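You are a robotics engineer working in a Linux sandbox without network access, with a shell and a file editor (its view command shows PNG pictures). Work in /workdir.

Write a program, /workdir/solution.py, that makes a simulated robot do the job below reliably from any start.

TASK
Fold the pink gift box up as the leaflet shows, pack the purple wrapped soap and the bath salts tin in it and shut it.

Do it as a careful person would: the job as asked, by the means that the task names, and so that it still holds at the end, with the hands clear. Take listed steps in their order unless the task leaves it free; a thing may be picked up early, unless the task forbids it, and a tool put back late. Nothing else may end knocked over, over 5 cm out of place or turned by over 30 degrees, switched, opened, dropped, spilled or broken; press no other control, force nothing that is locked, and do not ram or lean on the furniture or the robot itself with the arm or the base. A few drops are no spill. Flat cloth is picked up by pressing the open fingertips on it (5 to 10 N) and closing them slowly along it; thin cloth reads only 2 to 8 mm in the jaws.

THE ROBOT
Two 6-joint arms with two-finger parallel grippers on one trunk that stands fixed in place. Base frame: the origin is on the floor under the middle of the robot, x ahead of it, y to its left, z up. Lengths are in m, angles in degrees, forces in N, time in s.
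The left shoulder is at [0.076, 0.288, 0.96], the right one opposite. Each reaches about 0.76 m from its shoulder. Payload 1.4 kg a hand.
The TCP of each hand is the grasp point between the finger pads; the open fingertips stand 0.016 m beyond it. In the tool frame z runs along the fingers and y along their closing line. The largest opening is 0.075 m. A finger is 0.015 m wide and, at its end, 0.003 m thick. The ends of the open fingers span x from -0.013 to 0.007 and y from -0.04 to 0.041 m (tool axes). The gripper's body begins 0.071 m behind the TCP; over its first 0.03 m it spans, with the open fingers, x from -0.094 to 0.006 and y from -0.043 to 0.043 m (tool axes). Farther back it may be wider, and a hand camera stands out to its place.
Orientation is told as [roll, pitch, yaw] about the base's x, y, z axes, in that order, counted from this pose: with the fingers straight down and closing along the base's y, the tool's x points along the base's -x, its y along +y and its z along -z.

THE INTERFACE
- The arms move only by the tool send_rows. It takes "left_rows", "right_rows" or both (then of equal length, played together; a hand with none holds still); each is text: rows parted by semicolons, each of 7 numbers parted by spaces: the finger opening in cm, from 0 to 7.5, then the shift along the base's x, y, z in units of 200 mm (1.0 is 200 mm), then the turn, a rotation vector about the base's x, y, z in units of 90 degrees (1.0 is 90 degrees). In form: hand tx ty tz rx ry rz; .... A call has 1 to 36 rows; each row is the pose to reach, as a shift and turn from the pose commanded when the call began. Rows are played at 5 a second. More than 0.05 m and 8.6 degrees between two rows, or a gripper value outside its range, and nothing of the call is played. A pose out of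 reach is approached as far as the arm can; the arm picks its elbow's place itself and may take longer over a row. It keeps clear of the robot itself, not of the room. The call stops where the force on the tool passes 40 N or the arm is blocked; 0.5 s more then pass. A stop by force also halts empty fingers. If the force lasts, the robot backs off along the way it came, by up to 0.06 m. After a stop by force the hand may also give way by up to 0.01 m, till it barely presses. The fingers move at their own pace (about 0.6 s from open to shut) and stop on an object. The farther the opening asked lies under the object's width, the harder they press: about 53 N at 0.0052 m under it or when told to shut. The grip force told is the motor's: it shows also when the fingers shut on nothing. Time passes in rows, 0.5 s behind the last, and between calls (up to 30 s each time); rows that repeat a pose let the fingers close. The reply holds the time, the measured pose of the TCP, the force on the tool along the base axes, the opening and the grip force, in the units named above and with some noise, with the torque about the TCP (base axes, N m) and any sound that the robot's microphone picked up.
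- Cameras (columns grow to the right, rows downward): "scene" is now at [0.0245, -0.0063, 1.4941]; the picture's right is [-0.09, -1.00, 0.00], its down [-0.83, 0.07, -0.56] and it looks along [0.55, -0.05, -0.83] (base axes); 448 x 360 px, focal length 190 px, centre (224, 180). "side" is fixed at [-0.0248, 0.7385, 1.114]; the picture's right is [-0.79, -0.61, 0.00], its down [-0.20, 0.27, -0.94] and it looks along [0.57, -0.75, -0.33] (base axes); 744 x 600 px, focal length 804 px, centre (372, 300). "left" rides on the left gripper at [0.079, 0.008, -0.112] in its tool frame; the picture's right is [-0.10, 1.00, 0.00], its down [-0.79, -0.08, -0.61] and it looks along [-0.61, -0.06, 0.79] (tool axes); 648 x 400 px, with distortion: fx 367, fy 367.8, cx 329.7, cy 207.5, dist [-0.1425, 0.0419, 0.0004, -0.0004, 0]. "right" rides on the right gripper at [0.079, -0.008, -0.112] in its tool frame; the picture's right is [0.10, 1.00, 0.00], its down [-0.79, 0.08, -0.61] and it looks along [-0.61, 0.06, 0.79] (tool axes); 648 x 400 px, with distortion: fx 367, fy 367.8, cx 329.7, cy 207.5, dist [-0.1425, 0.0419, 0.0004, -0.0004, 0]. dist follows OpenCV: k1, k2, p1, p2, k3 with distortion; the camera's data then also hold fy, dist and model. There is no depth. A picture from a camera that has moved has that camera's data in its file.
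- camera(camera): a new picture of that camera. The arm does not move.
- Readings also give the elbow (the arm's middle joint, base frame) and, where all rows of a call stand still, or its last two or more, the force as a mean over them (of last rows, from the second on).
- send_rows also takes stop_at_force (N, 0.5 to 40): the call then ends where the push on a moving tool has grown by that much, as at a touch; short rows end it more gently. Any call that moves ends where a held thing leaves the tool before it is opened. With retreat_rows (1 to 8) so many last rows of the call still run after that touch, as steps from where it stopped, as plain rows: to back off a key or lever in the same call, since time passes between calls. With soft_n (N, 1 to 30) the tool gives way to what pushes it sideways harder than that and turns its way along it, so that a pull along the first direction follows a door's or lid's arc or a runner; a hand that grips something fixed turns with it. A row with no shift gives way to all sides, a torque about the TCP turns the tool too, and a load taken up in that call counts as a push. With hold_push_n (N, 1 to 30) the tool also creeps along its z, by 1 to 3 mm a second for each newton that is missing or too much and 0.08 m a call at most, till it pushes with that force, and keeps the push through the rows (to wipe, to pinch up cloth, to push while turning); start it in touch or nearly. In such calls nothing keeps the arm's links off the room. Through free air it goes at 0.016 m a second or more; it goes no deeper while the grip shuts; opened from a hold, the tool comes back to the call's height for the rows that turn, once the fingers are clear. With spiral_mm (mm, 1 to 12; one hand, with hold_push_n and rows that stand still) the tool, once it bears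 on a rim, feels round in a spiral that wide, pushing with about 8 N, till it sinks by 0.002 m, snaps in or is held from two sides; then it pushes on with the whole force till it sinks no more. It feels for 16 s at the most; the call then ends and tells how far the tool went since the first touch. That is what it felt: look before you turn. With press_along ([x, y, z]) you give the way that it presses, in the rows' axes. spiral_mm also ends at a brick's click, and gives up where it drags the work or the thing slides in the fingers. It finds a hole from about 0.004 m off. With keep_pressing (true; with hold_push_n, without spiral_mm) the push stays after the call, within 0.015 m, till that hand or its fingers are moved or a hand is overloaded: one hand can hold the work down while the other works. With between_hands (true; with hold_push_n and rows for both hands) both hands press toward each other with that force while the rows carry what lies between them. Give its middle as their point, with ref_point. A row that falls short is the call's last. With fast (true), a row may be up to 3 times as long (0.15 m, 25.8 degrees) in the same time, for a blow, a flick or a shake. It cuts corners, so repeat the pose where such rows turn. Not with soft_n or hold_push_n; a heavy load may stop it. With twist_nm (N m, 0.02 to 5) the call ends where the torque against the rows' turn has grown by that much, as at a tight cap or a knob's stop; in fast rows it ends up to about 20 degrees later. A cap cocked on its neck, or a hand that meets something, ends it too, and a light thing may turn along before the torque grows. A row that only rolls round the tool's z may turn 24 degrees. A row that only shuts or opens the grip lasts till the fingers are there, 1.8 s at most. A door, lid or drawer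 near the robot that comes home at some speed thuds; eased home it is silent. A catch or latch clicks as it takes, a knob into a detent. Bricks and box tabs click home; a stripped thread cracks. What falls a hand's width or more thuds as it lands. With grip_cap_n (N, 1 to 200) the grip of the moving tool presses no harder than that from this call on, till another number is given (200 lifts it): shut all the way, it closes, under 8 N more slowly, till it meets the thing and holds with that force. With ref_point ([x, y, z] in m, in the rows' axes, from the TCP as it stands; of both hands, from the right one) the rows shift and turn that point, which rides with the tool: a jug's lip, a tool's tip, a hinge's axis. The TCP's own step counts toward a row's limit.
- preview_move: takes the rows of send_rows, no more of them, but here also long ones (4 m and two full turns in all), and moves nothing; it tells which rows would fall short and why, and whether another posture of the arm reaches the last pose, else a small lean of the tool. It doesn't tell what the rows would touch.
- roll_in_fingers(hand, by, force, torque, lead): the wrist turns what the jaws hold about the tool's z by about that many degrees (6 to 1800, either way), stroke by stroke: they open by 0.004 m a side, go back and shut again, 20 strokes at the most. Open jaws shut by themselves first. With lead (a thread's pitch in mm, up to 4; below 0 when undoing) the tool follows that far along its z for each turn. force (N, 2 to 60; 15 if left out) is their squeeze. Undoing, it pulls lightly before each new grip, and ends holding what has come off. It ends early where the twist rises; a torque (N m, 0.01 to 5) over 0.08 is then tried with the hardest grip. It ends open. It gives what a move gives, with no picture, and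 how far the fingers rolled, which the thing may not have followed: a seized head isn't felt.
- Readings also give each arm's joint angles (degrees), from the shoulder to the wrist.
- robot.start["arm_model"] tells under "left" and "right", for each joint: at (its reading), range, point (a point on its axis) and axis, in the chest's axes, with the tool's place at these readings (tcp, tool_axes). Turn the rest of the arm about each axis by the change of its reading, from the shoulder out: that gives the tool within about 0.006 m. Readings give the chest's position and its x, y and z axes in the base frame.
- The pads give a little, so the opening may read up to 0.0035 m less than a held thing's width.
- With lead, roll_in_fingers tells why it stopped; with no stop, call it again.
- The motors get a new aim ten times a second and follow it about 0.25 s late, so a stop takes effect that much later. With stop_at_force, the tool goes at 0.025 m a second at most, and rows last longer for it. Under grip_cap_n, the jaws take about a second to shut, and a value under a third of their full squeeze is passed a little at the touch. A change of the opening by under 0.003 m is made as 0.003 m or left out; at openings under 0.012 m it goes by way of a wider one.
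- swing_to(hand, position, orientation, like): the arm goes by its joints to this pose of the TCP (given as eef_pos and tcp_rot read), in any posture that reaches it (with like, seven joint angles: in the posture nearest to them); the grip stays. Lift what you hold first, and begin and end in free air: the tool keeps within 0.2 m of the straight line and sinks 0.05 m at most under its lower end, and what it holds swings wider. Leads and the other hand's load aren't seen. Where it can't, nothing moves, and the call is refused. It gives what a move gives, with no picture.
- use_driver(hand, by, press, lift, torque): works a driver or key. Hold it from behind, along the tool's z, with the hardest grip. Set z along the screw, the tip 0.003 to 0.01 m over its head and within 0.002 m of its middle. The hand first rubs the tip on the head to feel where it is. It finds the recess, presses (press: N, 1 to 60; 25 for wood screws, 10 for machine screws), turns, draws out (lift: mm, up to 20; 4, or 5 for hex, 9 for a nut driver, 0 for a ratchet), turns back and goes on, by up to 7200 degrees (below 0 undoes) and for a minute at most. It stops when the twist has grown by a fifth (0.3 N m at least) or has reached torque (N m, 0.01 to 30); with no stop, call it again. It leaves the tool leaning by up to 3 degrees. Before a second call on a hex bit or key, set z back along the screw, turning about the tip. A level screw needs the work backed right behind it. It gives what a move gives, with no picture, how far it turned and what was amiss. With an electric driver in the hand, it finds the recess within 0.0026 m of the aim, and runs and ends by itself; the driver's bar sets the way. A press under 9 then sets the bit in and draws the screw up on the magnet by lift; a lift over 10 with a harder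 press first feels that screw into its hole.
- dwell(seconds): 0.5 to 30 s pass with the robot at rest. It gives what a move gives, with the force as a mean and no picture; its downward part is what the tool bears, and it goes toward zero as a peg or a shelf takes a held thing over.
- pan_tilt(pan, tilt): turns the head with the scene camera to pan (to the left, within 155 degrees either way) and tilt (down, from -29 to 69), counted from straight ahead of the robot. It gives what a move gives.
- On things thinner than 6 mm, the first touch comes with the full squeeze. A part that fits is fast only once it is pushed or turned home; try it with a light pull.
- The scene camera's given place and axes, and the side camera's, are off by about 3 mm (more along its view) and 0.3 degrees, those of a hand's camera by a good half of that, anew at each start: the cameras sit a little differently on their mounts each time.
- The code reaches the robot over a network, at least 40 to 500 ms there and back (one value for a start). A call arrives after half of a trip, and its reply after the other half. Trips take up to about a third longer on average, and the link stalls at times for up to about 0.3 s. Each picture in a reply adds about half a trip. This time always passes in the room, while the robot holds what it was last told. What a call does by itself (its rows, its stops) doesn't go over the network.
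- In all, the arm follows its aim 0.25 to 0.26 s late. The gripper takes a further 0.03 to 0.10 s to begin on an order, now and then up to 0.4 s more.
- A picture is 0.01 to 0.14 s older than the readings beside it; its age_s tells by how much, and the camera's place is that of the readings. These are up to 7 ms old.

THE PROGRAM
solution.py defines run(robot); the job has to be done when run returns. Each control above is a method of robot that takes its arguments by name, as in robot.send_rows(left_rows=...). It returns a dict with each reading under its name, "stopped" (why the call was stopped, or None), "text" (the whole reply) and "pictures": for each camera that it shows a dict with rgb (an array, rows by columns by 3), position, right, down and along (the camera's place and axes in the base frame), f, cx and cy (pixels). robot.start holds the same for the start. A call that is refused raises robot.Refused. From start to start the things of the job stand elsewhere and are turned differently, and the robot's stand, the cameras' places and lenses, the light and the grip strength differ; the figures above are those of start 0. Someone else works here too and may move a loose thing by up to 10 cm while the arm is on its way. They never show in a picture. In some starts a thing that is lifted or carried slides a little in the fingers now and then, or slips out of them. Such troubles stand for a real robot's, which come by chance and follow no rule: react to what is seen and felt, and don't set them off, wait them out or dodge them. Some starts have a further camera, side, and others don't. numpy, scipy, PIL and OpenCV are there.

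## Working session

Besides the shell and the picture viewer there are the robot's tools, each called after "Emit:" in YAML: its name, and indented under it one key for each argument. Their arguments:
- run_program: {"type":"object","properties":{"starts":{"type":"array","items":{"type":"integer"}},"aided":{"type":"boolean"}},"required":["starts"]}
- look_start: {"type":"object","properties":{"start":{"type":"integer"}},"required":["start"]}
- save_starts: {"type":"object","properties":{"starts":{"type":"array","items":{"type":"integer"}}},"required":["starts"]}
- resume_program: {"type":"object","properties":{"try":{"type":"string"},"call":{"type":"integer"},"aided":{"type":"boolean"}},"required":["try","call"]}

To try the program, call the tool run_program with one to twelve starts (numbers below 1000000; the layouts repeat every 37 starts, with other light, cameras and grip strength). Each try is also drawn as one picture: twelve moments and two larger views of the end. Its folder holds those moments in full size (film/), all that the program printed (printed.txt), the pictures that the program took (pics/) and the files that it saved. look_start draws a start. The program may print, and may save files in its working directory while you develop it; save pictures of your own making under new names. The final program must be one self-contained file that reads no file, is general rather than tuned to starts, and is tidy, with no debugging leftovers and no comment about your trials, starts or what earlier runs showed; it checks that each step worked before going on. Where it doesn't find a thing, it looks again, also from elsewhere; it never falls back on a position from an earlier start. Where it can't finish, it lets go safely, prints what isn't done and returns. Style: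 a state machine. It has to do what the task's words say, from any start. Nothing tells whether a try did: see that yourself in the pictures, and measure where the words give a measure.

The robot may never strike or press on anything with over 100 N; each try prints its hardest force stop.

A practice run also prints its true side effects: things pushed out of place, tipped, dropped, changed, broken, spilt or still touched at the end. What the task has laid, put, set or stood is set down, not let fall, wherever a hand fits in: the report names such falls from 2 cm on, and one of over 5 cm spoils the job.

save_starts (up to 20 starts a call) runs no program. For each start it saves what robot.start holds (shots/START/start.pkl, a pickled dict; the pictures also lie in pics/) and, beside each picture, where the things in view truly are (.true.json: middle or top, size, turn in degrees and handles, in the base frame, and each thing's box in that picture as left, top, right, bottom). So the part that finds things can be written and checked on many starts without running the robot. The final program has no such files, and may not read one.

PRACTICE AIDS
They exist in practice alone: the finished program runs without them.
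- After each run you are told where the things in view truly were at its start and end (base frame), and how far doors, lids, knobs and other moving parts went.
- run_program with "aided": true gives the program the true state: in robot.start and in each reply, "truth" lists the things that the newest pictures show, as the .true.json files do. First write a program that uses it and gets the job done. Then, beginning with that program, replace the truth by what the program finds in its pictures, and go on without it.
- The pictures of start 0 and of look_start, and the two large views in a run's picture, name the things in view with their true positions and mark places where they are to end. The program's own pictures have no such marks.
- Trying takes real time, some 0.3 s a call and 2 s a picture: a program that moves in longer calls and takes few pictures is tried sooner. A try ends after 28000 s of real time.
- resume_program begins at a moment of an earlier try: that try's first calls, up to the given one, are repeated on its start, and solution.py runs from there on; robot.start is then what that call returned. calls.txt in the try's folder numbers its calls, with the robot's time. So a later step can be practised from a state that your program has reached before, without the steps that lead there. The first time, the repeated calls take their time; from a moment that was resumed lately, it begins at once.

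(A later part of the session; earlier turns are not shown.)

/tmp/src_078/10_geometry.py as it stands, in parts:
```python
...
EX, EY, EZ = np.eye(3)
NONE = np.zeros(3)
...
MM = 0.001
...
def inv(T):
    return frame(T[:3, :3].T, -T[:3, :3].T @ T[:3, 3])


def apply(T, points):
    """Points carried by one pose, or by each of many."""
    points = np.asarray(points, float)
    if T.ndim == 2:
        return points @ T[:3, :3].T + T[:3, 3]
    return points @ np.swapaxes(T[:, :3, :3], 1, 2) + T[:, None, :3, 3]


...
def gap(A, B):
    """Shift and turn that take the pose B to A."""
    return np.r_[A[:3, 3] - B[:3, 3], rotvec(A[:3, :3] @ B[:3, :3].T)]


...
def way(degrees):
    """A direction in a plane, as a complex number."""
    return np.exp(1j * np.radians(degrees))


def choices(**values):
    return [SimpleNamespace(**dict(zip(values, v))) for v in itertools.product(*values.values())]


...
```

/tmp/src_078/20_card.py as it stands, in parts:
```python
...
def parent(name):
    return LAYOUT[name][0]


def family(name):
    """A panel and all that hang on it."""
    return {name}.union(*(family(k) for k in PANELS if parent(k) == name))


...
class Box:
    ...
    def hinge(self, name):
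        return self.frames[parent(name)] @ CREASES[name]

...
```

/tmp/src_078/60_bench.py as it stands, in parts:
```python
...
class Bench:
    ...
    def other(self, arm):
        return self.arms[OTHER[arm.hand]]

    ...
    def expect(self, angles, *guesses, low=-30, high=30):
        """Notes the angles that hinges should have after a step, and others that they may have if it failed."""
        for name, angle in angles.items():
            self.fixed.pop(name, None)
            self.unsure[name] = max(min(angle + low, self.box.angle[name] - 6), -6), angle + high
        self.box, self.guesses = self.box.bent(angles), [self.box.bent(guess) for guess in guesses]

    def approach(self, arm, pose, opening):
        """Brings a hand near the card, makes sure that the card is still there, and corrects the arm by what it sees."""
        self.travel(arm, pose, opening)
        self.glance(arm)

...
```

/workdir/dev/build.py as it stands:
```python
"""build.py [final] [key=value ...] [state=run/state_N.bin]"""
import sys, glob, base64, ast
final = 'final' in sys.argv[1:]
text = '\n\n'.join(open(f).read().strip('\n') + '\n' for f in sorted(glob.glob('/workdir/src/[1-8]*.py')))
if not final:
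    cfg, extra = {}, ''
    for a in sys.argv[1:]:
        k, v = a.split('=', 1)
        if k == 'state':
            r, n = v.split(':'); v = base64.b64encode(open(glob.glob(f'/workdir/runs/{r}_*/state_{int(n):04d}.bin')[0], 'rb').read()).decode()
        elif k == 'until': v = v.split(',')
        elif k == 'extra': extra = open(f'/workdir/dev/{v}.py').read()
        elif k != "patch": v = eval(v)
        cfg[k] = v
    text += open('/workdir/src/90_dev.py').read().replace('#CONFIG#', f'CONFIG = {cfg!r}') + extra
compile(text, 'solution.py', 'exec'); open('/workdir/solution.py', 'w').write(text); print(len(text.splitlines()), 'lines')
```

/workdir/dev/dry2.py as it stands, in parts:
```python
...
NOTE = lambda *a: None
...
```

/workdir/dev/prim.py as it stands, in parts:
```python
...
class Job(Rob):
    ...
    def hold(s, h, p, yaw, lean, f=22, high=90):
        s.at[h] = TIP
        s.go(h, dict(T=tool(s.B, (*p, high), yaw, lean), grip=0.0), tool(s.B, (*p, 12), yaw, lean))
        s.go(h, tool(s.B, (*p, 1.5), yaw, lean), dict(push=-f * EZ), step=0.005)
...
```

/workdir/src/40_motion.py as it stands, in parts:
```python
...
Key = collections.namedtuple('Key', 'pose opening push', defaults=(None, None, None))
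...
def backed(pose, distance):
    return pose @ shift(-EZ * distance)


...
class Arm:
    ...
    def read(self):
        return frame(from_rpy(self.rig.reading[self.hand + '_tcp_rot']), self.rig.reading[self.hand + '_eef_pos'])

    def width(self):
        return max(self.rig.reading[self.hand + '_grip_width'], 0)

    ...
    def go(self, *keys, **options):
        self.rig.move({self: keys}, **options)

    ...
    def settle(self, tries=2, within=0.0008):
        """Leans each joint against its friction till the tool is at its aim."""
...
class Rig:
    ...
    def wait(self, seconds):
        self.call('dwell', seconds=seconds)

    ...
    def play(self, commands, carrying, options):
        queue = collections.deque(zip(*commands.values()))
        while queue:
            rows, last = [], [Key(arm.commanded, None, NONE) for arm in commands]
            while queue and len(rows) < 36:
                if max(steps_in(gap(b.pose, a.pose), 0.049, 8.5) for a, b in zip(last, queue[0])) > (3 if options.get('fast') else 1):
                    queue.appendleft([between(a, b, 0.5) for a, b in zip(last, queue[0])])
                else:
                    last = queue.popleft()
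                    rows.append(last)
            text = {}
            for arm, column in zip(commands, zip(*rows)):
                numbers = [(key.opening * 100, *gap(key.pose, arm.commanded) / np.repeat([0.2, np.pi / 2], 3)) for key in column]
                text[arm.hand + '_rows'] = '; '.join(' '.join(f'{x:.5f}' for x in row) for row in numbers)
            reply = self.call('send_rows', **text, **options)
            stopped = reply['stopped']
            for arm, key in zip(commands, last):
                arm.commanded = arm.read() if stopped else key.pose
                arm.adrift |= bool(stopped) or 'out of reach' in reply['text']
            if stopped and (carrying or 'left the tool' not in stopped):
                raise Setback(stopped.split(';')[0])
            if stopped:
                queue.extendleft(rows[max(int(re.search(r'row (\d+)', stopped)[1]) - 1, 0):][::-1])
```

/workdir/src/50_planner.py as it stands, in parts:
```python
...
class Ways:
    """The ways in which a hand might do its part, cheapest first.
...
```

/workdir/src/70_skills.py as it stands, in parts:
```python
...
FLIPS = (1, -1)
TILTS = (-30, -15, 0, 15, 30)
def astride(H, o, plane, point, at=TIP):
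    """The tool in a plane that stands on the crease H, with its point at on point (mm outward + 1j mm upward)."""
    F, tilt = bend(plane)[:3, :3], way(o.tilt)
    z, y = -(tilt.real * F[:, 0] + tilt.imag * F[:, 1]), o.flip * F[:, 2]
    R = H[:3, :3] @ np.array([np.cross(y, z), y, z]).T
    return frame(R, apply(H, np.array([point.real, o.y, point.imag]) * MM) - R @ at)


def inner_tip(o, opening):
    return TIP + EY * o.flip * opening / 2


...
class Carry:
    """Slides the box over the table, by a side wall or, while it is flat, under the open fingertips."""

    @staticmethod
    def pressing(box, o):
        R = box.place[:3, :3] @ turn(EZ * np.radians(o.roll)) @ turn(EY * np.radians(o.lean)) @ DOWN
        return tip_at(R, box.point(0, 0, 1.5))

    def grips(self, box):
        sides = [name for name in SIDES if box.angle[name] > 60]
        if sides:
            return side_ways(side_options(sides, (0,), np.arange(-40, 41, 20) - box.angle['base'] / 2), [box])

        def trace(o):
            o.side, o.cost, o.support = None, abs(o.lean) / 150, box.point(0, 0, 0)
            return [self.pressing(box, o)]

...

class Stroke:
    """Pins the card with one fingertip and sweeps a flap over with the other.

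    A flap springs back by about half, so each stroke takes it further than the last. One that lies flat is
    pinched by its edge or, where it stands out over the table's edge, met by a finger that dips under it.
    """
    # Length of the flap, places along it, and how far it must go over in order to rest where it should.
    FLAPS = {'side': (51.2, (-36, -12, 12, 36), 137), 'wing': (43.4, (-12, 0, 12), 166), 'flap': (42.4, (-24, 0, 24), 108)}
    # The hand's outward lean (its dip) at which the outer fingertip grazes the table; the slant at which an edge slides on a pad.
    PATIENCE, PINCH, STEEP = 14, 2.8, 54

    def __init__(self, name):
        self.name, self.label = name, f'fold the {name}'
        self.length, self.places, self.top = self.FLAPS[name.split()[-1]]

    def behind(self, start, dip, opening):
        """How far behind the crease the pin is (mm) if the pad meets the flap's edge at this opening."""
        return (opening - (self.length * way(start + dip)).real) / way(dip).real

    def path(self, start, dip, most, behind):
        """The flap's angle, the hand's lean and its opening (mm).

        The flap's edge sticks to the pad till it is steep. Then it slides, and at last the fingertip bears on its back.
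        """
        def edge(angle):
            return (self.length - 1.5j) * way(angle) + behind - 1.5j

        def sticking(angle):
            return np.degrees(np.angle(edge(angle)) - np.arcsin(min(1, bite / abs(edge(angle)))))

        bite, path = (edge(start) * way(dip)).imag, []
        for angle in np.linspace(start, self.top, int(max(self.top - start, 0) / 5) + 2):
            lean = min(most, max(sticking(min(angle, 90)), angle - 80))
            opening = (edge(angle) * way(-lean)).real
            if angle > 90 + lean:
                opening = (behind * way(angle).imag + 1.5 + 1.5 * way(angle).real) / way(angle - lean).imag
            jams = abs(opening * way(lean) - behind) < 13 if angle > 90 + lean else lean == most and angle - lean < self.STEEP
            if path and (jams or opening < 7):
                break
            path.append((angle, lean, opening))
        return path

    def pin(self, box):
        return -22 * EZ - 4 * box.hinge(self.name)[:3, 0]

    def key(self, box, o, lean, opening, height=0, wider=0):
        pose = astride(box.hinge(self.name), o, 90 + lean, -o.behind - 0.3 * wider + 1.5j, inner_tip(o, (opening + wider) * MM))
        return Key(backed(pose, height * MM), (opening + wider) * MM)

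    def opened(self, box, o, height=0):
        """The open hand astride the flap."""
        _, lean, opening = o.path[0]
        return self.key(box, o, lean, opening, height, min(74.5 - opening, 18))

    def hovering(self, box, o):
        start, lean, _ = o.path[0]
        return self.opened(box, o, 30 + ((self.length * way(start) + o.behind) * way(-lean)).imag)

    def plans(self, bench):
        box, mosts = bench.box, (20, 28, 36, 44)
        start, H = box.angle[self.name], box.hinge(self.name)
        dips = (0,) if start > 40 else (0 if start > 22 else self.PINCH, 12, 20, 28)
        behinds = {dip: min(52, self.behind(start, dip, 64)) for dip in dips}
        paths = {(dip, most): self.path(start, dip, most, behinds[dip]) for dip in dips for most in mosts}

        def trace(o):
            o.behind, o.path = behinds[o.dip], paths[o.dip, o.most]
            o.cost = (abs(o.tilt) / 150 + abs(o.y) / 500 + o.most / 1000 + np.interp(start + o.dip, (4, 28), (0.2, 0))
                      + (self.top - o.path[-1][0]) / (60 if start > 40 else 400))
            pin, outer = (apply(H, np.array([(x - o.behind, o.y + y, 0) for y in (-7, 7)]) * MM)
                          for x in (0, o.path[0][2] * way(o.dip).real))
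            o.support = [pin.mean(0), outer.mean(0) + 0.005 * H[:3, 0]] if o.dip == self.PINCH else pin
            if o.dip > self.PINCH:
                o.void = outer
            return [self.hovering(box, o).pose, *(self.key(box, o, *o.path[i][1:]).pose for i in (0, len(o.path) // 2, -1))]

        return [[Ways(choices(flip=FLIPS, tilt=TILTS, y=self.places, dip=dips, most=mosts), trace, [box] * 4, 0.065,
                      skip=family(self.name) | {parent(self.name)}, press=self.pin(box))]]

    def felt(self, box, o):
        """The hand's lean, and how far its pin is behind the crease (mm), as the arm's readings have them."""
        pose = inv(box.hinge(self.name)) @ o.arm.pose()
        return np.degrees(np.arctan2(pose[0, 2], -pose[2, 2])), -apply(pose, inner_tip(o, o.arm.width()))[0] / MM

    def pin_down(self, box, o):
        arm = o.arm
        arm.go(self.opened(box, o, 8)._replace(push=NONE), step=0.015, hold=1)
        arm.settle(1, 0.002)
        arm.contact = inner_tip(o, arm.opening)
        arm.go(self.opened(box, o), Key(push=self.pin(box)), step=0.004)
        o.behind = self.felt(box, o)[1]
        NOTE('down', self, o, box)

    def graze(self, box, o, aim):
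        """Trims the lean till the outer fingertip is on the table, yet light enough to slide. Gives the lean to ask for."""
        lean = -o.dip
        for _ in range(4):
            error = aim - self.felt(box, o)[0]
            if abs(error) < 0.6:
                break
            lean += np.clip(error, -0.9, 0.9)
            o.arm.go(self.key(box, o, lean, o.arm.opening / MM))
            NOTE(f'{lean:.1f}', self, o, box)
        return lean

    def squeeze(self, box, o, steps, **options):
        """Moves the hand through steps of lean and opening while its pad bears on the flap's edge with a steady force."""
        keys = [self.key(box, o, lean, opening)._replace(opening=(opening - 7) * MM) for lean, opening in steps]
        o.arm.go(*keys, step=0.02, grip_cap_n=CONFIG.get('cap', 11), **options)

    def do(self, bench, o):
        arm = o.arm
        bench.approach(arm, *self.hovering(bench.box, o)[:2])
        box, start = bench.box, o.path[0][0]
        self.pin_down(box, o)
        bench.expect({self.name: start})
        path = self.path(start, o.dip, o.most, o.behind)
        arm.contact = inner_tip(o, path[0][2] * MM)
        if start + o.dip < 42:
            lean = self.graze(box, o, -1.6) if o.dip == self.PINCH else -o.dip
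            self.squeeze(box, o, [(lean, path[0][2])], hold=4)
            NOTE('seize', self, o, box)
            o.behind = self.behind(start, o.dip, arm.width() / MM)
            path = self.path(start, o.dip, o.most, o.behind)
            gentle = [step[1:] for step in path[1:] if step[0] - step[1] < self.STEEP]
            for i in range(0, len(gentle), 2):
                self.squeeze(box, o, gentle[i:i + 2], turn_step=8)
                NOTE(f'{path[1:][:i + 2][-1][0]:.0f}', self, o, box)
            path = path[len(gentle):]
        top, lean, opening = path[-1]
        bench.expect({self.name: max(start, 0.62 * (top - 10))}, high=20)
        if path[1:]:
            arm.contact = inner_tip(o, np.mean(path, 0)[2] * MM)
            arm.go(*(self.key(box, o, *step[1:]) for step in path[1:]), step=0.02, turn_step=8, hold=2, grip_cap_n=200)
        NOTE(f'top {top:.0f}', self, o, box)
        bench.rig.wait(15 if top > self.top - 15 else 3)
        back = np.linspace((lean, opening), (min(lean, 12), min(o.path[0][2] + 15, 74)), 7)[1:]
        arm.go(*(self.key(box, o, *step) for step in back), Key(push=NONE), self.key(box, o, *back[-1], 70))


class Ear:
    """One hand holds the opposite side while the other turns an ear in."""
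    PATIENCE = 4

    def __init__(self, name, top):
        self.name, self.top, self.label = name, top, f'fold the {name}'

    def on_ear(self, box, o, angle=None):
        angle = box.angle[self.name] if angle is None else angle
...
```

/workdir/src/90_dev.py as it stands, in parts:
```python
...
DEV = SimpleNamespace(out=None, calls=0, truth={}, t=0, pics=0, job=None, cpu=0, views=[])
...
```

```bash
cd /workdir; python3 - <<'EOF'
p='src/70_skills.py'; s=open(p).read()
a=s.index("class Stroke:"); b=s.index("class Ear:")
s=s[:a]+'''class Stroke:
    """Pins the card with one fingertip and folds a flap with the other.

    A low flap is pinched by its edge, and rises as the hand leans. It springs back by more than half, but after a stroke
    or two it is steep enough to slide on the pad, and the closing finger sweeps it over.
    """
    # Length of the flap, places along it, and how far it must go over in order to rest where it should.
    FLAPS = {'side': (51.2, (-36, -12, 12, 36), 137), 'wing': (43.4, (-12, 0, 12), 166), 'flap': (42.4, (-24, 0, 24), 108)}
    # The hand's outward lean (its dip) when the outer fingertip grazes the table, and when it is beyond the table's edge.
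    GRAZE, BEYOND = 2.8, 8
    PATIENCE = 12

    def __init__(self, name):
        self.name, self.label = name, f'fold the {name}'
        self.length, self.places, self.top = self.FLAPS[name.split()[-1]]

    def edge(self, angle, behind):
        """The flap's edge as seen from a pin that is so far behind the crease (mm outward + 1j mm upward)."""
        return (self.length - 1.5j) * way(angle) + behind - 1.5j

    def behind(self, angle, opening):
        return opening - self.edge(angle, 0).real

    def lift(self, start, dip, most, behind):
        """Steps of the flap's angle, the hand's lean and its opening (mm), while the edge sticks to the pad."""
        angles = np.linspace(start, start + 75, 151)
        edges = self.edge(angles, behind)
        leans = np.degrees(np.angle(edges) - np.arcsin(np.clip((edges[0] * way(dip)).imag / np.abs(edges), -1, 1)))
        return np.c_[angles, leans, (edges * way(-leans)).real][leans <= most][::-10][::-1]

    def sweep(self, start, most, behind):
        """The same while the edge slides up the pad, till at last the fingertip bears on the flap's back."""
        steps = []
        for angle in np.linspace(start, self.top, int(max(self.top - start, 0) / 5) + 2):
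            lean = np.clip(angle - 80, 0, most)
            opening = (self.edge(angle, behind) * way(-lean)).real
            if angle > 90 + lean:
                opening = (behind * way(angle).imag + 1.5 + 1.5 * way(angle).real) / way(angle - lean).imag
            if steps and (opening < 7 or angle > 90 + lean and abs(opening * way(lean) - behind) < 13):
                break
            steps.append((angle, lean, opening))
        return np.array(steps)

    def pin(self, box):
        return -23 * EZ - 4 * box.hinge(self.name)[:3, 0]

    def key(self, box, o, lean, opening, height=0, wider=0):
        pose = astride(box.hinge(self.name), o, 90 + lean, -o.behind - 0.3 * wider + 1.5j, inner_tip(o, (opening + wider) * MM))
        return Key(backed(pose, height * MM), (opening + wider) * MM)

    def opened(self, box, o, height=0):
        """The open hand astride the flap."""
        opening = self.edge(box.angle[self.name], o.behind).real
        return self.key(box, o, -o.dip, opening, height, min(74.5 - opening, 18))

    def hovering(self, box, o):
        return self.opened(box, o, 32 + self.edge(box.angle[self.name], 0).imag)

    def plans(self, bench):
        box, mosts = bench.box, (20, 28, 36, 44)
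        start, H = box.angle[self.name], box.hinge(self.name)
        behind, dips = min(52, self.behind(start, 64)), (0,) if start > 20 else (self.GRAZE, self.BEYOND)
        paths = {(dip, most): self.sweep(start, most, behind) if start > 25 else self.lift(start, dip, most, behind)
                 for dip in dips for most in mosts}

        def trace(o):
            o.behind, path = behind, paths[o.dip, o.most]
            o.cost = abs(o.tilt) / 150 + abs(o.y) / 500 + o.most / 1000 + (self.top - path[-1, 0]) / 60 * (start > 25)
            o.cost += (44 - o.most) / 150 * (start <= 25)
            pin, near, far = (apply(H, np.array([(x - behind, o.y + y, 0) for y in (-7, 7)]) * MM) for x in (0, 60, 76))
            o.support = [pin.mean(0), far.mean(0)] if o.dip == self.GRAZE else pin
            if o.dip == self.BEYOND:
                o.void = near
            return [self.hovering(box, o).pose, *(self.key(box, o, *path[i, 1:]).pose for i in (0, len(path) // 2, -1))]

        return [[Ways(choices(flip=FLIPS, tilt=TILTS, y=self.places, dip=dips, most=mosts), trace, [box] * 4, 0.065,
                      skip=family(self.name) | {parent(self.name)}, press=self.pin(box))]]

    def felt(self, box, o):
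        """The hand's lean, and how far its pin is behind the crease (mm), as the arm's readings have them."""
        pose = inv(box.hinge(self.name)) @ o.arm.pose()
        return np.degrees(np.arctan2(pose[0, 2], -pose[2, 2])), -apply(pose, inner_tip(o, o.arm.width()))[0] / MM

    def pin_down(self, box, o):
        """Sets the pin on the card. A grazing fingertip is trimmed till it is on the table, yet light enough to slide."""
        arm, lean, aim = o.arm, -o.dip, np.random.uniform(-1.9, -1.3)
        arm.go(self.opened(box, o, 8)._replace(push=NONE), step=0.015, hold=1)
        arm.settle(1, 0.002)
        arm.contact = inner_tip(o, arm.opening)
        arm.go(self.opened(box, o), Key(push=self.pin(box)), step=0.004)
        o.behind = self.felt(box, o)[1]
        NOTE('down', self, o, box)
        for _ in range(4 if o.dip == self.GRAZE else 0):
            error = aim - self.felt(box, o)[0]
            if abs(error) > 0.6:
                lean += np.clip(error, -0.9, 0.9)
                arm.go(self.key(box, o, lean, arm.opening / MM))
        return lean

    def squeeze(self, box, o, steps, **options):
        """Moves through steps of lean and opening while the pad bears on the edge with a force that the pin can hold."""
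        o.arm.contact = inner_tip(o, steps[0][1] * MM)
        keys = [self.key(box, o, lean, opening)._replace(opening=(opening - 7) * MM) for lean, opening in steps]
        o.arm.go(*keys, step=0.02, turn_step=8, grip_cap_n=10, **options)

    def do(self, bench, o):
        arm = o.arm
        bench.approach(arm, *self.hovering(bench.box, o)[:2])
        box, start = bench.box, bench.box.angle[self.name]
        lean = self.pin_down(box, o)
        bench.expect({self.name: start}, high=50)
        if start < 42:
            self.squeeze(box, o, [(lean, self.edge(start if o.dip else 52, o.behind).real)], hold=4 if o.dip else 7)
            NOTE('seize', self, o, box)
        if start >= 42 or not o.dip and arm.width() / MM < self.edge(48, o.behind).real:
            path = self.sweep(max(start, 65), o.most, o.behind)
            arm.contact = inner_tip(o, path[:, 2].mean() * MM)
            arm.go(*(self.key(box, o, *step) for step in path[:, 1:]), step=0.02, turn_step=8, hold=2, grip_cap_n=200)
        else:
            o.behind = np.clip(self.behind(start, arm.width() / MM), o.behind - 5, o.behind + 5)
            path = self.lift(start, o.dip, o.most, o.behind)
            self.squeeze(box, o, path[1:, 1:], hold=1)
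        top, lean, opening = path[-1]
        NOTE(f'top {top:.0f}', self, o, box)
        bench.expect({self.name: max(start, 0.62 * (top - 10))}, high=20)
        bench.rig.wait(15 if top > self.top - 15 else 4)
        back = np.linspace((lean, opening), (min(lean, 12), min(self.edge(start, o.behind).real + 15, 74)), 7)[1:]
        arm.go(*(self.key(box, o, *step) for step in back), Key(push=NONE), self.key(box, o, *back[-1], 70))


'''+s[b:]
open(p,'w').write(s)
p='src/40_motion.py'; s=open(p).read()
s=s.replace("> (3 if options.get('fast') else 1):","> 1:")
open(p,'w').write(s)
EOF
cat dev/dry2.py | head -80
```

```text
"""Dry run: perfect robot, perfect eyes. dry2.py layouts..."""
import sys, os, glob, pickle, json
text = '\n\n'.join(open(f).read().strip('\n') + '\n' for f in sorted(glob.glob('/workdir/src/[1-9]*.py'))).replace('#CONFIG#', "CONFIG = dict(pics=0, save=0, moves=0)")
os.makedirs('/tmp/dry', exist_ok=True); open('/tmp/dry/sol%d.py' % os.getpid(), 'w').write(text)
exec(compile(text, '/tmp/dry/sol%d.py' % os.getpid(), 'exec'))
LAY = pickle.load(open('/workdir/dev/layouts.pkl', 'rb'))
class Fake:
    class Refused(Exception): pass
    def __init__(s, start):
        s.start = dict(start); s.st = {k: v for k, v in start.items() if k not in ('pictures',)}; s.pics = start['pictures']
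        s.T = {h: frame(from_rpy(start[h + '_tcp_rot']), start[h + '_eef_pos']) for h in HANDS}; s.rows = 0; s.held = 0
    def put(s, h, T):
        s.T[h] = T; s.st[h + '_eef_pos'] = T[:3, 3].tolist(); s.st[h + '_tcp_rot'] = to_rpy(T[:3, :3]).tolist()
    def reply(s, t=0): s.st['time'] += t + 0.8; return {**s.st, 'stopped': None, 'text': 'heard: click' if isinstance(DEV.job and DEV.job.skill, LockFront) and t == 0.6000000000000001 * 0 + s.mark else ''}
    mark = -1
    def send_rows(s, left_rows=None, right_rows=None, **k):
        for h, rows in (('left', left_rows), ('right', right_rows)):
            if not rows: continue
            A = s.T[h]; n = len(rows.split(';')); assert n <= 36
            for r in rows.split(';'):
                v = np.array(r.split(), float); T = frame(turn(v[4:] * np.pi / 2) @ A[:3, :3], A[:3, 3] + v[1:4] * 0.2); d = gap(T, s.T[h])
                assert np.linalg.norm(d[:3]) <= 0.05 and np.degrees(np.linalg.norm(d[3:])) <= 8.6 and 0 <= v[0] <= 7.5, ('row', h, d, v)
                s.put(h, T); s.st[h + '_grip_width'] = v[0] / 100; s.rows += 1
                if k.get('grip_cap_n') in (15, 40) and isinstance(DEV.job.skill, Pack): s.held = DEV.job.skill.gift.size[1]
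                if k.get('grip_cap_n') == 200: s.held = 0
                s.st[h + '_grip_width'] = max(s.held, v[0] / 100)
        return s.reply(n * 0.2)
    def swing_to(s, hand, position, orientation, **k): s.put(hand, frame(from_rpy(orientation), position)); return s.reply(2)
    def dwell(s, seconds): return s.reply(seconds)
    def pan_tilt(s, **k): return s.reply()
def survey(b, pan):
    t = L['truth']['pink gift box']; g = [L['truth'].get(x.name) for x in b.gifts]
    tray = L['tray'] if K not in (1, 21) else lying(*(np.array(g[0]['centre'][:2]) + g[1]['centre'][:2]) / 2, g[0]['yaw'] + 90, TABLE)
    b.planner, b.box = Planner(b.rig, L['table'], L['leaflet'] if K != 26 else L['table'] @ shift((0.38, 0, 0)), tray), b.box.at(lying(*t['centre'][:2], t['yaw']))
def look(b):
    if isinstance(DEV.job.skill, LockFront): b.clicks = 2
    b.box = b.box.bent(b.fixed); b.unsure, b.guesses = {}, []; P('SEEN', est_box(b.box))
    plans = [v for a in b.arms.values() if a.calibrated for v in b.viewpoints(a, b.box.rim.mean(0), count=10)]
    if not plans: P('NO VIEW')
    else: b.take(min(plans, key=lambda v: v.distance))
def calibrate(b, arm): arm.calibrated = arm.chain
def gfind(g, views, near, reach):
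    if g.place is not None: return g.place
    if g.name in TRUE: return TRUE[g.name]
    t = L['truth'][g.name]; return lying(*t['centre'][:2], t['yaw'], TABLE + 0.003 + g.size[2])
_find = Bench.find
def find(b, g):
    if g.place is not None: TRUE[g.name] = g.place
    if isinstance(DEV.job.skill, Pull) and b.hunted: TRUE[g.name] = shift(-unit(g.place[:3, 3] * [1, 1, 0]) * 0.05) @ g.place
    _find(b, g)
def picture(arm): return Bench.view_from(arm, arm.goal)
Bench.survey, Bench.look, Bench.calibrate, Bench.glance, Gift.find, Arm.picture, Bench.find = survey, look, calibrate, lambda b, a: None, gfind, picture, find
NOTE = lambda *a: None
_print = lambda *a, **k: __builtins__.print(*a, **k) if 'file' in k else None
for K in map(int, [a for a in sys.argv[1:] if a.isdigit()]):
    L = LAY[K]; os.makedirs(f'/tmp/dry/{K}', exist_ok=True); os.chdir(f'/tmp/dry/{K}'); DEV.out = None; DEV.calls = 0; DEV.job = None; TRUE = {}
    f = Fake(pickle.load(open(f'/workdir/shots/{K}/start.pkl', 'rb')))
    if 'prof' in sys.argv:
        import cProfile, pstats; cProfile.run('run(f)', '/tmp/dry/prof'); pstats.Stats('/tmp/dry/prof').sort_stats('cumtime').print_stats(35)
    else: run(f)
    lines = open('out.txt').read().splitlines()
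    __builtins__.print(K, f"edge {L['table'][0, 3]:.2f} yaw {L['truth']['pink gift box']['yaw']:.0f}", lines[-1].split(']')[0][:40], 'carries', sum('CARRY' in l for l in lines), 'works', sum('WORK' in l for l in lines),
                       [l.split('PRINT ')[1][:60] for l in lines if 'PRINT' in l][-4:], 'CRASH' * any('CRASH' in l for l in lines), flush=True)
```

```bash
cd /workdir; python3 - <<'EOF'
p='src/70_skills.py'; s=open(p).read()
s=s.replace("def pin_down(self, box, o):","def pin_down(self, box, o, aim):").replace("arm, lean, aim = o.arm, -o.dip, np.random.uniform(-1.9, -1.3)","arm, lean = o.arm, -o.dip")
s=s.replace("lean = self.pin_down(box, o)\n","lean = self.pin_down(box, o, bench.random.uniform(-1.9, -1.3))\n")
open(p,'w').write(s)
EOF
export OMP_NUM_THREADS=1 OPENBLAS_NUM_THREADS=1; (python3 dev/dry2.py 0 20 24 3 > /tmp/d1.txt 2>&1 &  python3 dev/dry2.py 7 8 1 11 > /tmp/d2.txt 2>&1; wait); cat /tmp/d1.txt /tmp/d2.txt | cut -c1-330
```

```text
0 edge 0.31 yaw -14 [174 t393 c20 carries 1 works 14 [] CRASH
20 edge 0.41 yaw 143 [173 t377 c12 carries 1 works 13 [] CRASH
24 edge 0.21 yaw 165 [173 t392 c7 carries 1 works 13 [] CRASH
3 edge 0.25 yaw -148 [66 t186 c3 carries 0 works 6 [] CRASH
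7 edge 0.35 yaw 33 [173 t375 c13 carries 1 works 13 [] CRASH
8 edge 0.21 yaw 175 [11 t26 c3 carries 0 works 1 [] CRASH
1 edge 0.26 yaw 168 [174 t394 c7 carries 1 works 13 [] CRASH
11 edge 0.30 yaw -4 [119 t333 c7 carries 0 works 13 [] CRASH
```

```bash
cd /workdir; for k in 0 8 3; do grep -A40 CRASH /tmp/dry/$k/out.txt | tail -9 | cut -c1-200; done; grep "WORK\|CARRY\|SEEN" /tmp/dry/0/out.txt | cut -c1-150 | head -30
```

```text
    reply = getattr(self.robot, name)(**arguments)
  File "/workdir/dev/dry2.py", line 22, in send_rows
    assert np.linalg.norm(d[:3]) <= 0.05 and np.degrees(np.linalg.norm(d[3:])) <= 8.6 and 0 <= v[0] <= 7.5, ('row', h, d, v)
           ^^^^^^^^^^^^^^^^^^^^^^^^^^^^^^^^^^^^^^^^^^^^^^^^^^^^^^^^^^^^^^^^^^^^^^^^^^^^^^^^^^^^^^^^^^^^^^^
AssertionError: ('row', 'right', array([ 0.017632  , -0.008776  , -0.009042  , -0.02064026, -0.0057177 ,
        0.00659734]), array([ 9.47284e+00,  8.81600e-02, -4.38800e-02, -4.52100e-02,
       -1.31400e-02, -3.64000e-03,  4.20000e-03]))

[174 t393 c20] END  {'fold the left side': 12, 'fold the right side': 1} setbacks 0
    reply = getattr(self.robot, name)(**arguments)
  File "/workdir/dev/dry2.py", line 22, in send_rows
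    assert np.linalg.norm(d[:3]) <= 0.05 and np.degrees(np.linalg.norm(d[3:])) <= 8.6 and 0 <= v[0] <= 7.5, ('row', h, d, v)
           ^^^^^^^^^^^^^^^^^^^^^^^^^^^^^^^^^^^^^^^^^^^^^^^^^^^^^^^^^^^^^^^^^^^^^^^^^^^^^^^^^^^^^^^^^^^^^^^
AssertionError: ('row', 'left', array([ 2.49560000e-02,  1.00000000e-05, -8.42200000e-03,  4.90088454e-03,
       -1.51581846e-02,  4.25685805e-03]), array([ 1.035616e+01,  1.247800e-01,  5.000000e-05, -4.211000e-02,
        3.120000e-03, -9.650000e-03,  2.710000e-03]))

[11 t26 c3] END  {'fold the left side': 1} setbacks 0
    reply = getattr(self.robot, name)(**arguments)
  File "/workdir/dev/dry2.py", line 22, in send_rows
    assert np.linalg.norm(d[:3]) <= 0.05 and np.degrees(np.linalg.norm(d[3:])) <= 8.6 and 0 <= v[0] <= 7.5, ('row', h, d, v)
           ^^^^^^^^^^^^^^^^^^^^^^^^^^^^^^^^^^^^^^^^^^^^^^^^^^^^^^^^^^^^^^^^^^^^^^^^^^^^^^^^^^^^^^^^^^^^^^^
AssertionError: ('row', 'left', array([ 0.020846  ,  0.015128  , -0.008904  ,  0.01792279, -0.00846659,
       -0.00633031]), array([ 1.037509e+01,  1.042300e-01,  7.564000e-02, -4.452000e-02,
        1.141000e-02, -5.390000e-03, -4.030000e-03]))

[66 t186 c3] END  {'fold the right side': 5, 'fold the left side': 1} setbacks 0
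[2 t6 c0] SEEN 462,98,721 yaw -14.0 
[3 t10 c1] == WORK fold the left side left flip=-1 tilt=0 y=-12 dip=2.80 most=20 behind=12.80 cost=0.25
[15 t37 c1] SEEN 462,98,721 yaw -14.0 
[16 t41 c1] == WORK fold the left side left flip=-1 tilt=0 y=-12 dip=2.80 most=20 behind=12.80 cost=0.25
[28 t66 c1] SEEN 462,98,721 yaw -14.0 
[29 t68 c1] == WORK fold the left side left flip=-1 tilt=0 y=-12 dip=2.80 most=20 behind=12.80 cost=0.25
[41 t93 c1] SEEN 462,98,721 yaw -14.0 
[42 t96 c1] == WORK fold the left side left flip=-1 tilt=0 y=-12 dip=2.80 most=20 behind=12.80 cost=0.25
[54 t122 c2] SEEN 462,98,721 yaw -14.0 
[55 t125 c2] == WORK fold the left side left flip=-1 tilt=0 y=-12 dip=2.80 most=20 behind=12.80 cost=0.25
[67 t151 c2] SEEN 462,98,721 yaw -14.0 
[68 t154 c2] == WORK fold the left side left flip=-1 tilt=0 y=-12 dip=2.80 most=20 behind=12.80 cost=0.25
[80 t179 c2] SEEN 462,98,721 yaw -14.0 
[81 t182 c2] == WORK fold the left side left flip=-1 tilt=0 y=-12 dip=2.80 most=20 behind=12.80 cost=0.25
[93 t207 c2] SEEN 462,98,721 yaw -14.0 
[94 t209 c3] == WORK fold the left side left flip=-1 tilt=0 y=-12 dip=2.80 most=20 behind=12.80 cost=0.25
[106 t235 c3] SEEN 462,98,721 yaw -14.0 
[107 t237 c3] == WORK fold the left side left flip=-1 tilt=0 y=-12 dip=2.80 most=20 behind=12.80 cost=0.25
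[119 t262 c3] SEEN 462,98,721 yaw -14.0 
[120 t265 c3] == WORK fold the left side left flip=-1 tilt=0 y=-12 dip=2.80 most=20 behind=12.80 cost=0.25
[132 t291 c3] SEEN 462,98,721 yaw -14.0 
[133 t293 c4] == WORK fold the left side left flip=-1 tilt=0 y=-12 dip=2.80 most=20 behind=12.80 cost=0.25
[145 t319 c4] SEEN 462,98,721 yaw -14.0 
[146 t322 c4] == WORK fold the left side left flip=-1 tilt=0 y=-12 dip=2.80 most=20 behind=12.80 cost=0.25
[158 t349 c4] SEEN 462,98,721 yaw -14.0 
[159 t352 c8] == CARRY for fold the right side left roll=330 lean=0 cost=0.00 -> 362,18,721 yaw -14.0 
[164 t367 c8] SEEN 348,9,721 yaw -14.0 
[165 t369 c14] == WORK fold the right side right flip=1 tilt=0 y=-12 dip=2.80 most=44 behind=12.80 cost=0.56
[166 t376 c19] == WORK fold the right side right flip=1 tilt=0 y=-12 dip=2.80 most=44 behind=12.80 cost=0.56
```

```bash
cd /workdir; python3 - <<'EOF'
p='src/70_skills.py'; s=open(p).read()
s=s.replace('''            o.cost = abs(o.tilt) / 150 + abs(o.y) / 500 + o.most / 1000 + (self.top - path[-1, 0]) / 60 * (start > 25)
            o.cost += (44 - o.most) / 150 * (start <= 25)
''','''            gain = self.rest(path[-1, 0]) - start
            o.cost = abs(o.tilt) / 150 + abs(o.y) / 500 + o.most / 1000
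            o.cost += (self.top - path[-1, 0]) / 60 if start > 25 else np.interp(gain, (2, 5, 9, 17), (3, 0.6, 0.3, 0))
''')
s=s.replace('''    def lift(self, start, dip, most, behind):''','''    @staticmethod
    def rest(angle):
        """Where a flap comes to rest that was folded so far."""
        return 0.62 * (angle - 10)

    def lift(self, start, dip, most, behind):''')
s=s.replace("max(start, 0.62 * (top - 10))","max(start, self.rest(top))")
s=s.replace("        o.behind = self.felt(box, o)[1]\n","        o.behind += np.clip(self.felt(box, o)[1] - o.behind, -6, 7)\n")
open(p,'w').write(s)
p='src/40_motion.py'; s=open(p).read()
s=s.replace("numbers = [(key.opening * 100, *gap(key.pose, arm.commanded) / np.repeat([0.2, np.pi / 2], 3)) for key in column]",
"numbers = [(np.clip(key.opening * 100, 0, 7.5), *gap(key.pose, arm.commanded) / np.repeat([0.2, np.pi / 2], 3))\n                           for key in column]")
open(p,'w').write(s)
p='dev/dry2.py'; s=open(p).read()
s=s.replace("NOTE = lambda *a: None","NOTE = lambda *a: None\nStroke.felt = lambda s, box, o: (-1.6, o.behind - 0.01 * (DEV.calls % 2))")
s=s.replace("                if k.get('grip_cap_n') == 200: s.held = 0\n","                if k.get('grip_cap_n') == 200: s.held = 0\n                if k.get('grip_cap_n') == 10 and DEV.job.bench.box.angle[DEV.job.skill.name] < 25: v[0] += 0.7 + (DEV.job.bench.box.angle[DEV.job.skill.name] > 20) * 1.4\n")
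open(p,'w').write(s)
EOF
export OMP_NUM_THREADS=1 OPENBLAS_NUM_THREADS=1; (python3 dev/dry2.py 0 20 24 3 > /tmp/d1.txt 2>&1 &  python3 dev/dry2.py 7 8 1 11 > /tmp/d2.txt 2>&1; wait); cat /tmp/d1.txt /tmp/d2.txt | cut -c1-330; grep "WORK\|CARRY" /tmp/dry/0/out.txt | cut -c1-130 | head -12
```

```text
0 edge 0.31 yaw -14 [432 t1425 c34 carries 9 works 28 ['The box is folded, packed and shut.'] 
20 edge 0.41 yaw 143 [445 t1453 c47 carries 10 works 29 ['The box is folded, packed and shut.'] 
24 edge 0.21 yaw 165 [425 t1413 c34 carries 8 works 28 ['The box is folded, packed and shut.'] 
3 edge 0.25 yaw -148 [408 t1326 c31 carries 7 works 27 ['The box is folded, packed and shut.'] 
7 edge 0.35 yaw 33 [427 t1386 c29 carries 8 works 28 ['The box is folded, packed and shut.'] 
8 edge 0.21 yaw 175 [426 t1425 c41 carries 8 works 28 ['The box is folded, packed and shut.'] 
1 edge 0.26 yaw 168 [409 t1344 c30 carries 7 works 28 ['The box is folded, packed and shut.'] 
11 edge 0.30 yaw -4 [405 t1338 c25 carries 6 works 28 ['The box is folded, packed and shut.'] 
[3 t10 c0] == WORK fold the left side left flip=-1 tilt=0 y=-12 dip=2.80 most=28 behind=12.80 cost=0.19
[12 t37 c1] == WORK fold the left side left flip=-1 tilt=0 y=-12 dip=2.80 most=28 behind=14.68 cost=0.39
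[21 t63 c1] == WORK fold the left side left flip=-1 tilt=0 y=-12 dip=0 most=28 behind=18.51 cost=0.47
[30 t90 c1] == WORK fold the left side left flip=-1 tilt=0 y=-12 dip=0 most=20 behind=42.48 cost=0.15
[38 t125 c4] == CARRY for fold the right side left side=left side flip=1 tilt=-0.00 y=-0.00 cost=0.00 -> 422,98,721 yaw 61.0 ls=7
[46 t150 c4] == WORK fold the right side left flip=-1 tilt=0 y=12 dip=2.80 most=28 behind=12.80 cost=0.24
[55 t175 c4] == WORK fold the right side left flip=-1 tilt=0 y=12 dip=2.80 most=36 behind=14.68 cost=0.28
[64 t200 c4] == WORK fold the right side left flip=-1 tilt=0 y=12 dip=0 most=44 behind=21.32 cost=0.30
[73 t238 c4] == WORK fold the left front ear right flip=1 tilt=-95.00 y=-3.00 cost=0.10 | left side=right side flip=-1 tilt=0.00 y
[73 t238 c4] == WORK fold the left front ear right flip=1 tilt=-95.00 y=-3.00 cost=0.10 | left side=right side flip=-1 tilt=0.00 y
[89 t290 c7] == CARRY for fold the left back ear left side=right side flip=-1 tilt=0.00 y=0.00 cost=0.00 -> 362,98,721 yaw -14.0 r
[98 t316 c7] == WORK fold the left back ear left flip=-1 tilt=85.00 y=3.00 cost=0.05 | right side=right side flip=1 tilt=-20.00 y=
```

```bash
cd /workdir; python3 dev/build.py moves=2 time=900
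```

```text
2342 lines
```

Emit:
run_program:
  starts: [0,24,7]
  aided: true

```text
start 0: the program ran to its end; ended at 967 s after 349 calls; force stops 0; side effects: none; picture: runs/086_start0/film.png
truly, at the start (base frame, m): pink gift box middle [0.462, 0.098, 0.721], turned -14.0 degrees; purple wrapped soap middle [0.556, -0.25, 0.734], turned -80.0 degrees; pink gift box inside top [0.463, 0.1, 0.723], turned -14.0 degrees; bath salts tin middle [0.47, -0.258, 0.734], turned -84.0 degrees; pink gift box left side middle [0.358, 0.124, 0.721], turned to -0.0 degrees (shut 90.0, open 0.0); pink gift box left front ear middle [0.335, 0.029, 0.721], turned to -0.0 degrees (shut 90.0, open 0.0); pink gift box front wall middle [0.439, 0.004, 0.721], turned to -0.0 degrees (shut 90.0, open 0.0); pink gift box left back ear middle [0.381, 0.218, 0.721], turned to 0.0 degrees (shut 90.0, open 0.0); pink gift box wall top middle [0.432, -0.024, 0.721], turned to -0.0 degrees (shut 90.0, open 0.0); pink gift box inner wall middle [0.426, -0.052, 0.721], turned to -0.0 degrees (shut 90.0, open 0.0); pink gift box back wall middle [0.485, 0.193, 0.721], turned to -0.0 degrees (shut 90.0, open 0.0); pink gift box right side middle [0.566, 0.073, 0.721], turned to -0.0 degrees (shut 90.0, open 0.0); pink gift box right front ear middle [0.543, -0.021, 0.721], turned to -0.0 degrees (shut 90.0, open 0.0); pink gift box left lid wing middle [0.414, 0.308, 0.721], turned to 0.0 degrees (shut 90.0, open 0.0); pink gift box lid middle [0.507, 0.282, 0.721], turned to 0.0 degrees (shut 90.0, open 0.0); pink gift box right back ear middle [0.589, 0.167, 0.721], turned to 0.0 degrees (shut 90.0, open 0.0)
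truly, at the end (base frame, m): pink gift box middle [0.421, 0.102, 0.722], turned -13.0 degrees; purple wrapped soap middle [0.556, -0.25, 0.734], turned -80.0 degrees; pink gift box inside top [0.422, 0.103, 0.723], turned -13.0 degrees; bath salts tin middle [0.47, -0.258, 0.734], turned -84.0 degrees; pink gift box right front ear middle [0.465, 0.006, 0.753], turned to 59.1 degrees (shut 90.0, open 0.0); pink gift box left back ear middle [0.38, 0.182, 0.752], turned to 87.9 degrees (shut 90.0, open 0.0); pink gift box left side middle [0.337, 0.121, 0.747], turned to 79.5 degrees (shut 90.0, open 0.0); pink gift box right side middle [0.507, 0.082, 0.746], turned to 74.5 degrees (shut 90.0, open 0.0); pink gift box front wall middle [0.4, 0.007, 0.721], turned to -0.0 degrees (shut 90.0, open 0.0); pink gift box inner wall middle [0.388, -0.046, 0.735], turned to -0.5 degrees (shut 90.0, open 0.0); pink gift box wall top middle [0.393, -0.021, 0.723], turned to 25.3 degrees (shut 90.0, open 0.0); pink gift box back wall middle [0.443, 0.197, 0.722], turned to 0.0 degrees (shut 90.0, open 0.0); pink gift box left front ear middle [0.343, 0.034, 0.751], turned to 59.9 degrees (shut 90.0, open 0.0); pink gift box right back ear middle [0.496, 0.156, 0.754], turned to 87.9 degrees (shut 90.0, open 0.0); pink gift box left lid wing middle [0.37, 0.311, 0.722], turned to 0.0 degrees (shut 90.0, open 0.0); pink gift box lid middle [0.463, 0.286, 0.722], turned to -0.0 degrees (shut 90.0, open 0.0)
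truly, parts that move: pink gift box left side turns from 90 (shut) to 0 (open) degrees: -0 at the start, -0 to 133 on the way, 79.5 at the end; pink gift box left front ear turns from 90 (shut) to 0 (open) degrees: -0 at the start, -0 to 106.9 on the way, 59.9 at the end; pink gift box front wall turns from 90 (shut) to 0 (open) degrees: -0 at the start, -1.7 to 5.4 on the way, -0 at the end; pink gift box left back ear turns from 90 (shut) to 0 (open) degrees: 0 at the start, -0.5 to 159.1 on the way, 87.9 at the end; pink gift box wall top turns from 90 (shut) to 0 (open) degrees: -0 at the start, -0.4 to 29.9 on the way, 25.3 at the end; pink gift box inner wall turns from 90 (shut) to 0 (open) degrees: -0 at the start, -0.8 to 7.7 on the way, -0.5 at the end; pink gift box back wall turns from 90 (shut) to 0 (open) degrees: -0 at the start, -0.8 to 9.2 on the way, 0 at the end; pink gift box right side turns from 90 (shut) to 0 (open) degrees: -0 at the start, -0 to 130.6 on the way, 74.5 at the end

start 24: the program ran to its end; ended at 932 s after 307 calls; force stops 0; side effects: none; picture: runs/086_start24/film.png
truly, at the start (base frame, m): pink gift box middle [0.419, 0.221, 0.721], turned 165.0 degrees; purple wrapped soap middle [0.459, -0.16, 0.734], turned -92.0 degrees; pink gift box inside top [0.419, 0.219, 0.723], turned 165.0 degrees; bath salts tin middle [0.374, -0.151, 0.734], turned -96.0 degrees; pink gift box right side middle [0.316, 0.247, 0.721], turned to -0.0 degrees (shut 90.0, open 0.0); pink gift box right back ear middle [0.291, 0.154, 0.721], turned to 0.0 degrees (shut 90.0, open 0.0); pink gift box right front ear middle [0.34, 0.342, 0.721], turned to -0.0 degrees (shut 90.0, open 0.0); pink gift box back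 wall middle [0.395, 0.126, 0.721], turned to -0.0 degrees (shut 90.0, open 0.0); pink gift box front wall middle [0.444, 0.315, 0.721], turned to -0.0 degrees (shut 90.0, open 0.0); pink gift box wall top middle [0.451, 0.343, 0.721], turned to -0.0 degrees (shut 90.0, open 0.0); pink gift box right lid wing middle [0.278, 0.059, 0.721], turned to 0.0 degrees (shut 90.0, open 0.0); pink gift box inner wall middle [0.458, 0.37, 0.721], turned to 0.0 degrees (shut 90.0, open 0.0); pink gift box lid middle [0.372, 0.037, 0.721], turned to 0.0 degrees (shut 90.0, open 0.0); pink gift box left side middle [0.523, 0.194, 0.721], turned to -0.0 degrees (shut 90.0, open 0.0); pink gift box left back ear middle [0.498, 0.1, 0.721], turned to 0.0 degrees (shut 90.0, open 0.0); pink gift box left front ear middle [0.547, 0.288, 0.721], turned to -0.0 degrees (shut 90.0, open 0.0)
truly, at the end (base frame, m): pink gift box middle [0.349, 0.312, 0.722], turned 107.0 degrees; purple wrapped soap middle [0.459, -0.161, 0.734], turned -92.0 degrees; pink gift box inside top [0.347, 0.311, 0.723], turned 107.0 degrees; bath salts tin middle [0.374, -0.152, 0.734], turned -97.0 degrees; pink gift box right front ear middle [0.409, 0.4, 0.755], turned to 59.5 degrees (shut 90.0, open 0.0); pink gift box left side middle [0.375, 0.228, 0.747], turned to 75.9 degrees (shut 90.0, open 0.0); pink gift box left back ear middle [0.282, 0.199, 0.747], turned to -1.1 degrees (shut 90.0, open 0.0); pink gift box right side middle [0.322, 0.399, 0.745], turned to 68.5 degrees (shut 90.0, open 0.0); pink gift box front wall middle [0.442, 0.34, 0.722], turned to 0.5 degrees (shut 90.0, open 0.0); pink gift box wall top middle [0.47, 0.348, 0.722], turned to -0.1 degrees (shut 90.0, open 0.0);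 pink gift box left front ear middle [0.447, 0.275, 0.753], turned to 59.7 degrees (shut 90.0, open 0.0); pink gift box back wall middle [0.256, 0.283, 0.722], turned to -0.1 degrees (shut 90.0, open 0.0); pink gift box inner wall middle [0.497, 0.357, 0.722], turned to -0.0 degrees (shut 90.0, open 0.0); pink gift box left lid wing middle [0.193, 0.163, 0.721], turned to 0.1 degrees (shut 90.0, open 0.0); pink gift box right back ear middle [0.263, 0.353, 0.756], turned to 86.0 degrees (shut 90.0, open 0.0); pink gift box lid middle [0.168, 0.256, 0.721], turned to -0.3 degrees (shut 90.0, open 0.0)
truly, parts that move: pink gift box right side turns from 90 (shut) to 0 (open) degrees: -0 at the start, -0 to 134.1 on the way, 68.5 at the end; pink gift box right back ear turns from 90 (shut) to 0 (open) degrees: 0 at the start, -0.5 to 144.3 on the way, 86 at the end; pink gift box right front ear turns from 90 (shut) to 0 (open) degrees: -0 at the start, -0.5 to 107.7 on the way, 59.5 at the end; pink gift box back wall turns from 90 (shut) to 0 (open) degrees: -0 at the start, -0.9 to 0.2 on the way, -0.1 at the end; pink gift box front wall turns from 90 (shut) to 0 (open) degrees: -0 at the start, -0 to 0.7 on the way, 0.5 at the end; pink gift box wall top turns from 90 (shut) to 0 (open) degrees: -0 at the start, -0.1 to -0 on the way, -0.1 at the end; pink gift box right lid wing turns from 90 (shut) to 0 (open) degrees: 0 at the start, 0 to 0.1 on the way, 0.1 at the end; pink gift box inner wall turns from 90 (shut) to 0 (open) degrees: 0 at the start, 0 to 0 on the way, -0 at the end

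start 7: the program ran to its end; ended at 957 s after 313 calls; force stops 0; side effects: none; picture: runs/086_start7/film.png
truly, at the start (base frame, m): pink gift box middle [0.501, 0.246, 0.721], turned 33.0 degrees; purple wrapped soap middle [0.582, -0.192, 0.734], turned -67.0 degrees; pink gift box inside top [0.5, 0.248, 0.723], turned 33.0 degrees; bath salts tin middle [0.501, -0.22, 0.734], turned -71.0 degrees; pink gift box left side middle [0.411, 0.188, 0.721], turned to 0.0 degrees (shut 90.0, open 0.0); pink gift box left back ear middle [0.359, 0.27, 0.721], turned to 0.0 degrees (shut 90.0, open 0.0); pink gift box left front ear middle [0.464, 0.106, 0.721], turned to -0.0 degrees (shut 90.0, open 0.0); pink gift box back wall middle [0.449, 0.328, 0.721], turned to -0.0 degrees (shut 90.0, open 0.0); pink gift box left lid wing middle [0.316, 0.356, 0.721], turned to 0.0 degrees (shut 90.0, open 0.0); pink gift box front wall middle [0.554, 0.164, 0.721], turned to -0.0 degrees (shut 90.0, open 0.0); pink gift box wall top middle [0.569, 0.14, 0.721], turned to -0.0 degrees (shut 90.0, open 0.0); pink gift box lid middle [0.399, 0.405, 0.721], turned to -0.0 degrees (shut 90.0, open 0.0); pink gift box inner wall middle [0.585, 0.116, 0.721], turned to 0.0 degrees (shut 90.0, open 0.0); pink gift box right side middle [0.591, 0.304, 0.721], turned to -0.0 degrees (shut 90.0, open 0.0); pink gift box right back ear middle [0.539, 0.385, 0.721], turned to 0.0 degrees (shut 90.0, open 0.0); pink gift box lid flap middle [0.352, 0.479, 0.721], turned to 0.0 degrees (shut 90.0, open 0.0)
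truly, at the end (base frame, m): pink gift box middle [0.435, 0.206, 0.722], turned 20.0 degrees; purple wrapped soap middle [0.582, -0.192, 0.734], turned -67.0 degrees; pink gift box inside top [0.435, 0.208, 0.723], turned 20.0 degrees; bath salts tin middle [0.501, -0.22, 0.734], turned -71.0 degrees; pink gift box left front ear middle [0.403, 0.102, 0.752], turned to 50.7 degrees (shut 90.0, open 0.0); pink gift box left back ear middle [0.355, 0.25, 0.754], turned to 88.2 degrees (shut 90.0, open 0.0); pink gift box inner wall middle [0.488, 0.065, 0.737], turned to -0.4 degrees (shut 90.0, open 0.0); pink gift box left side middle [0.353, 0.176, 0.746], turned to 74.6 degrees (shut 90.0, open 0.0); pink gift box wall top middle [0.479, 0.088, 0.724], turned to 27.5 degrees (shut 90.0, open 0.0); pink gift box front wall middle [0.469, 0.115, 0.722], turned to 0.6 degrees (shut 90.0, open 0.0); pink gift box back wall middle [0.402, 0.298, 0.722], turned to 0.0 degrees (shut 90.0, open 0.0); pink gift box right back ear middle [0.466, 0.295, 0.752], turned to 80.1 degrees (shut 90.0, open 0.0); pink gift box right front ear middle [0.522, 0.15, 0.752], turned to 60.4 degrees (shut 90.0, open 0.0); pink gift box right side middle [0.517, 0.236, 0.747], turned to 78.2 degrees (shut 90.0, open 0.0); pink gift box lid middle [0.37, 0.384, 0.722], turned to -0.0 degrees (shut 90.0, open 0.0); pink gift box left lid wing middle [0.279, 0.354, 0.722], turned to 0.3 degrees (shut 90.0, open 0.0)
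truly, parts that move: pink gift box left side turns from 90 (shut) to 0 (open) degrees: 0 at the start, 0 to 134.4 on the way, 74.6 at the end; pink gift box left back ear turns from 90 (shut) to 0 (open) degrees: 0 at the start, -0.4 to 158.8 on the way, 88.2 at the end; pink gift box left front ear turns from 90 (shut) to 0 (open) degrees: -0 at the start, -0.5 to 107.7 on the way, 50.7 at the end; pink gift box back wall turns from 90 (shut) to 0 (open) degrees: -0 at the start, -1.4 to 8.5 on the way, 0 at the end; pink gift box left lid wing turns from 90 (shut) to 0 (open) degrees: 0 at the start, 0 to 0.3 on the way, 0.3 at the end; pink gift box front wall turns from 90 (shut) to 0 (open) degrees: -0 at the start, -0.9 to 8.5 on the way, 0.6 at the end; pink gift box wall top turns from 90 (shut) to 0 (open) degrees: -0 at the start, -0 to 29.2 on the way, 27.5 at the end; pink gift box lid turns from 90 (shut) to 0 (open) degrees: -0 at the start, -1.2 to 1 on the way, -0 at the end
```

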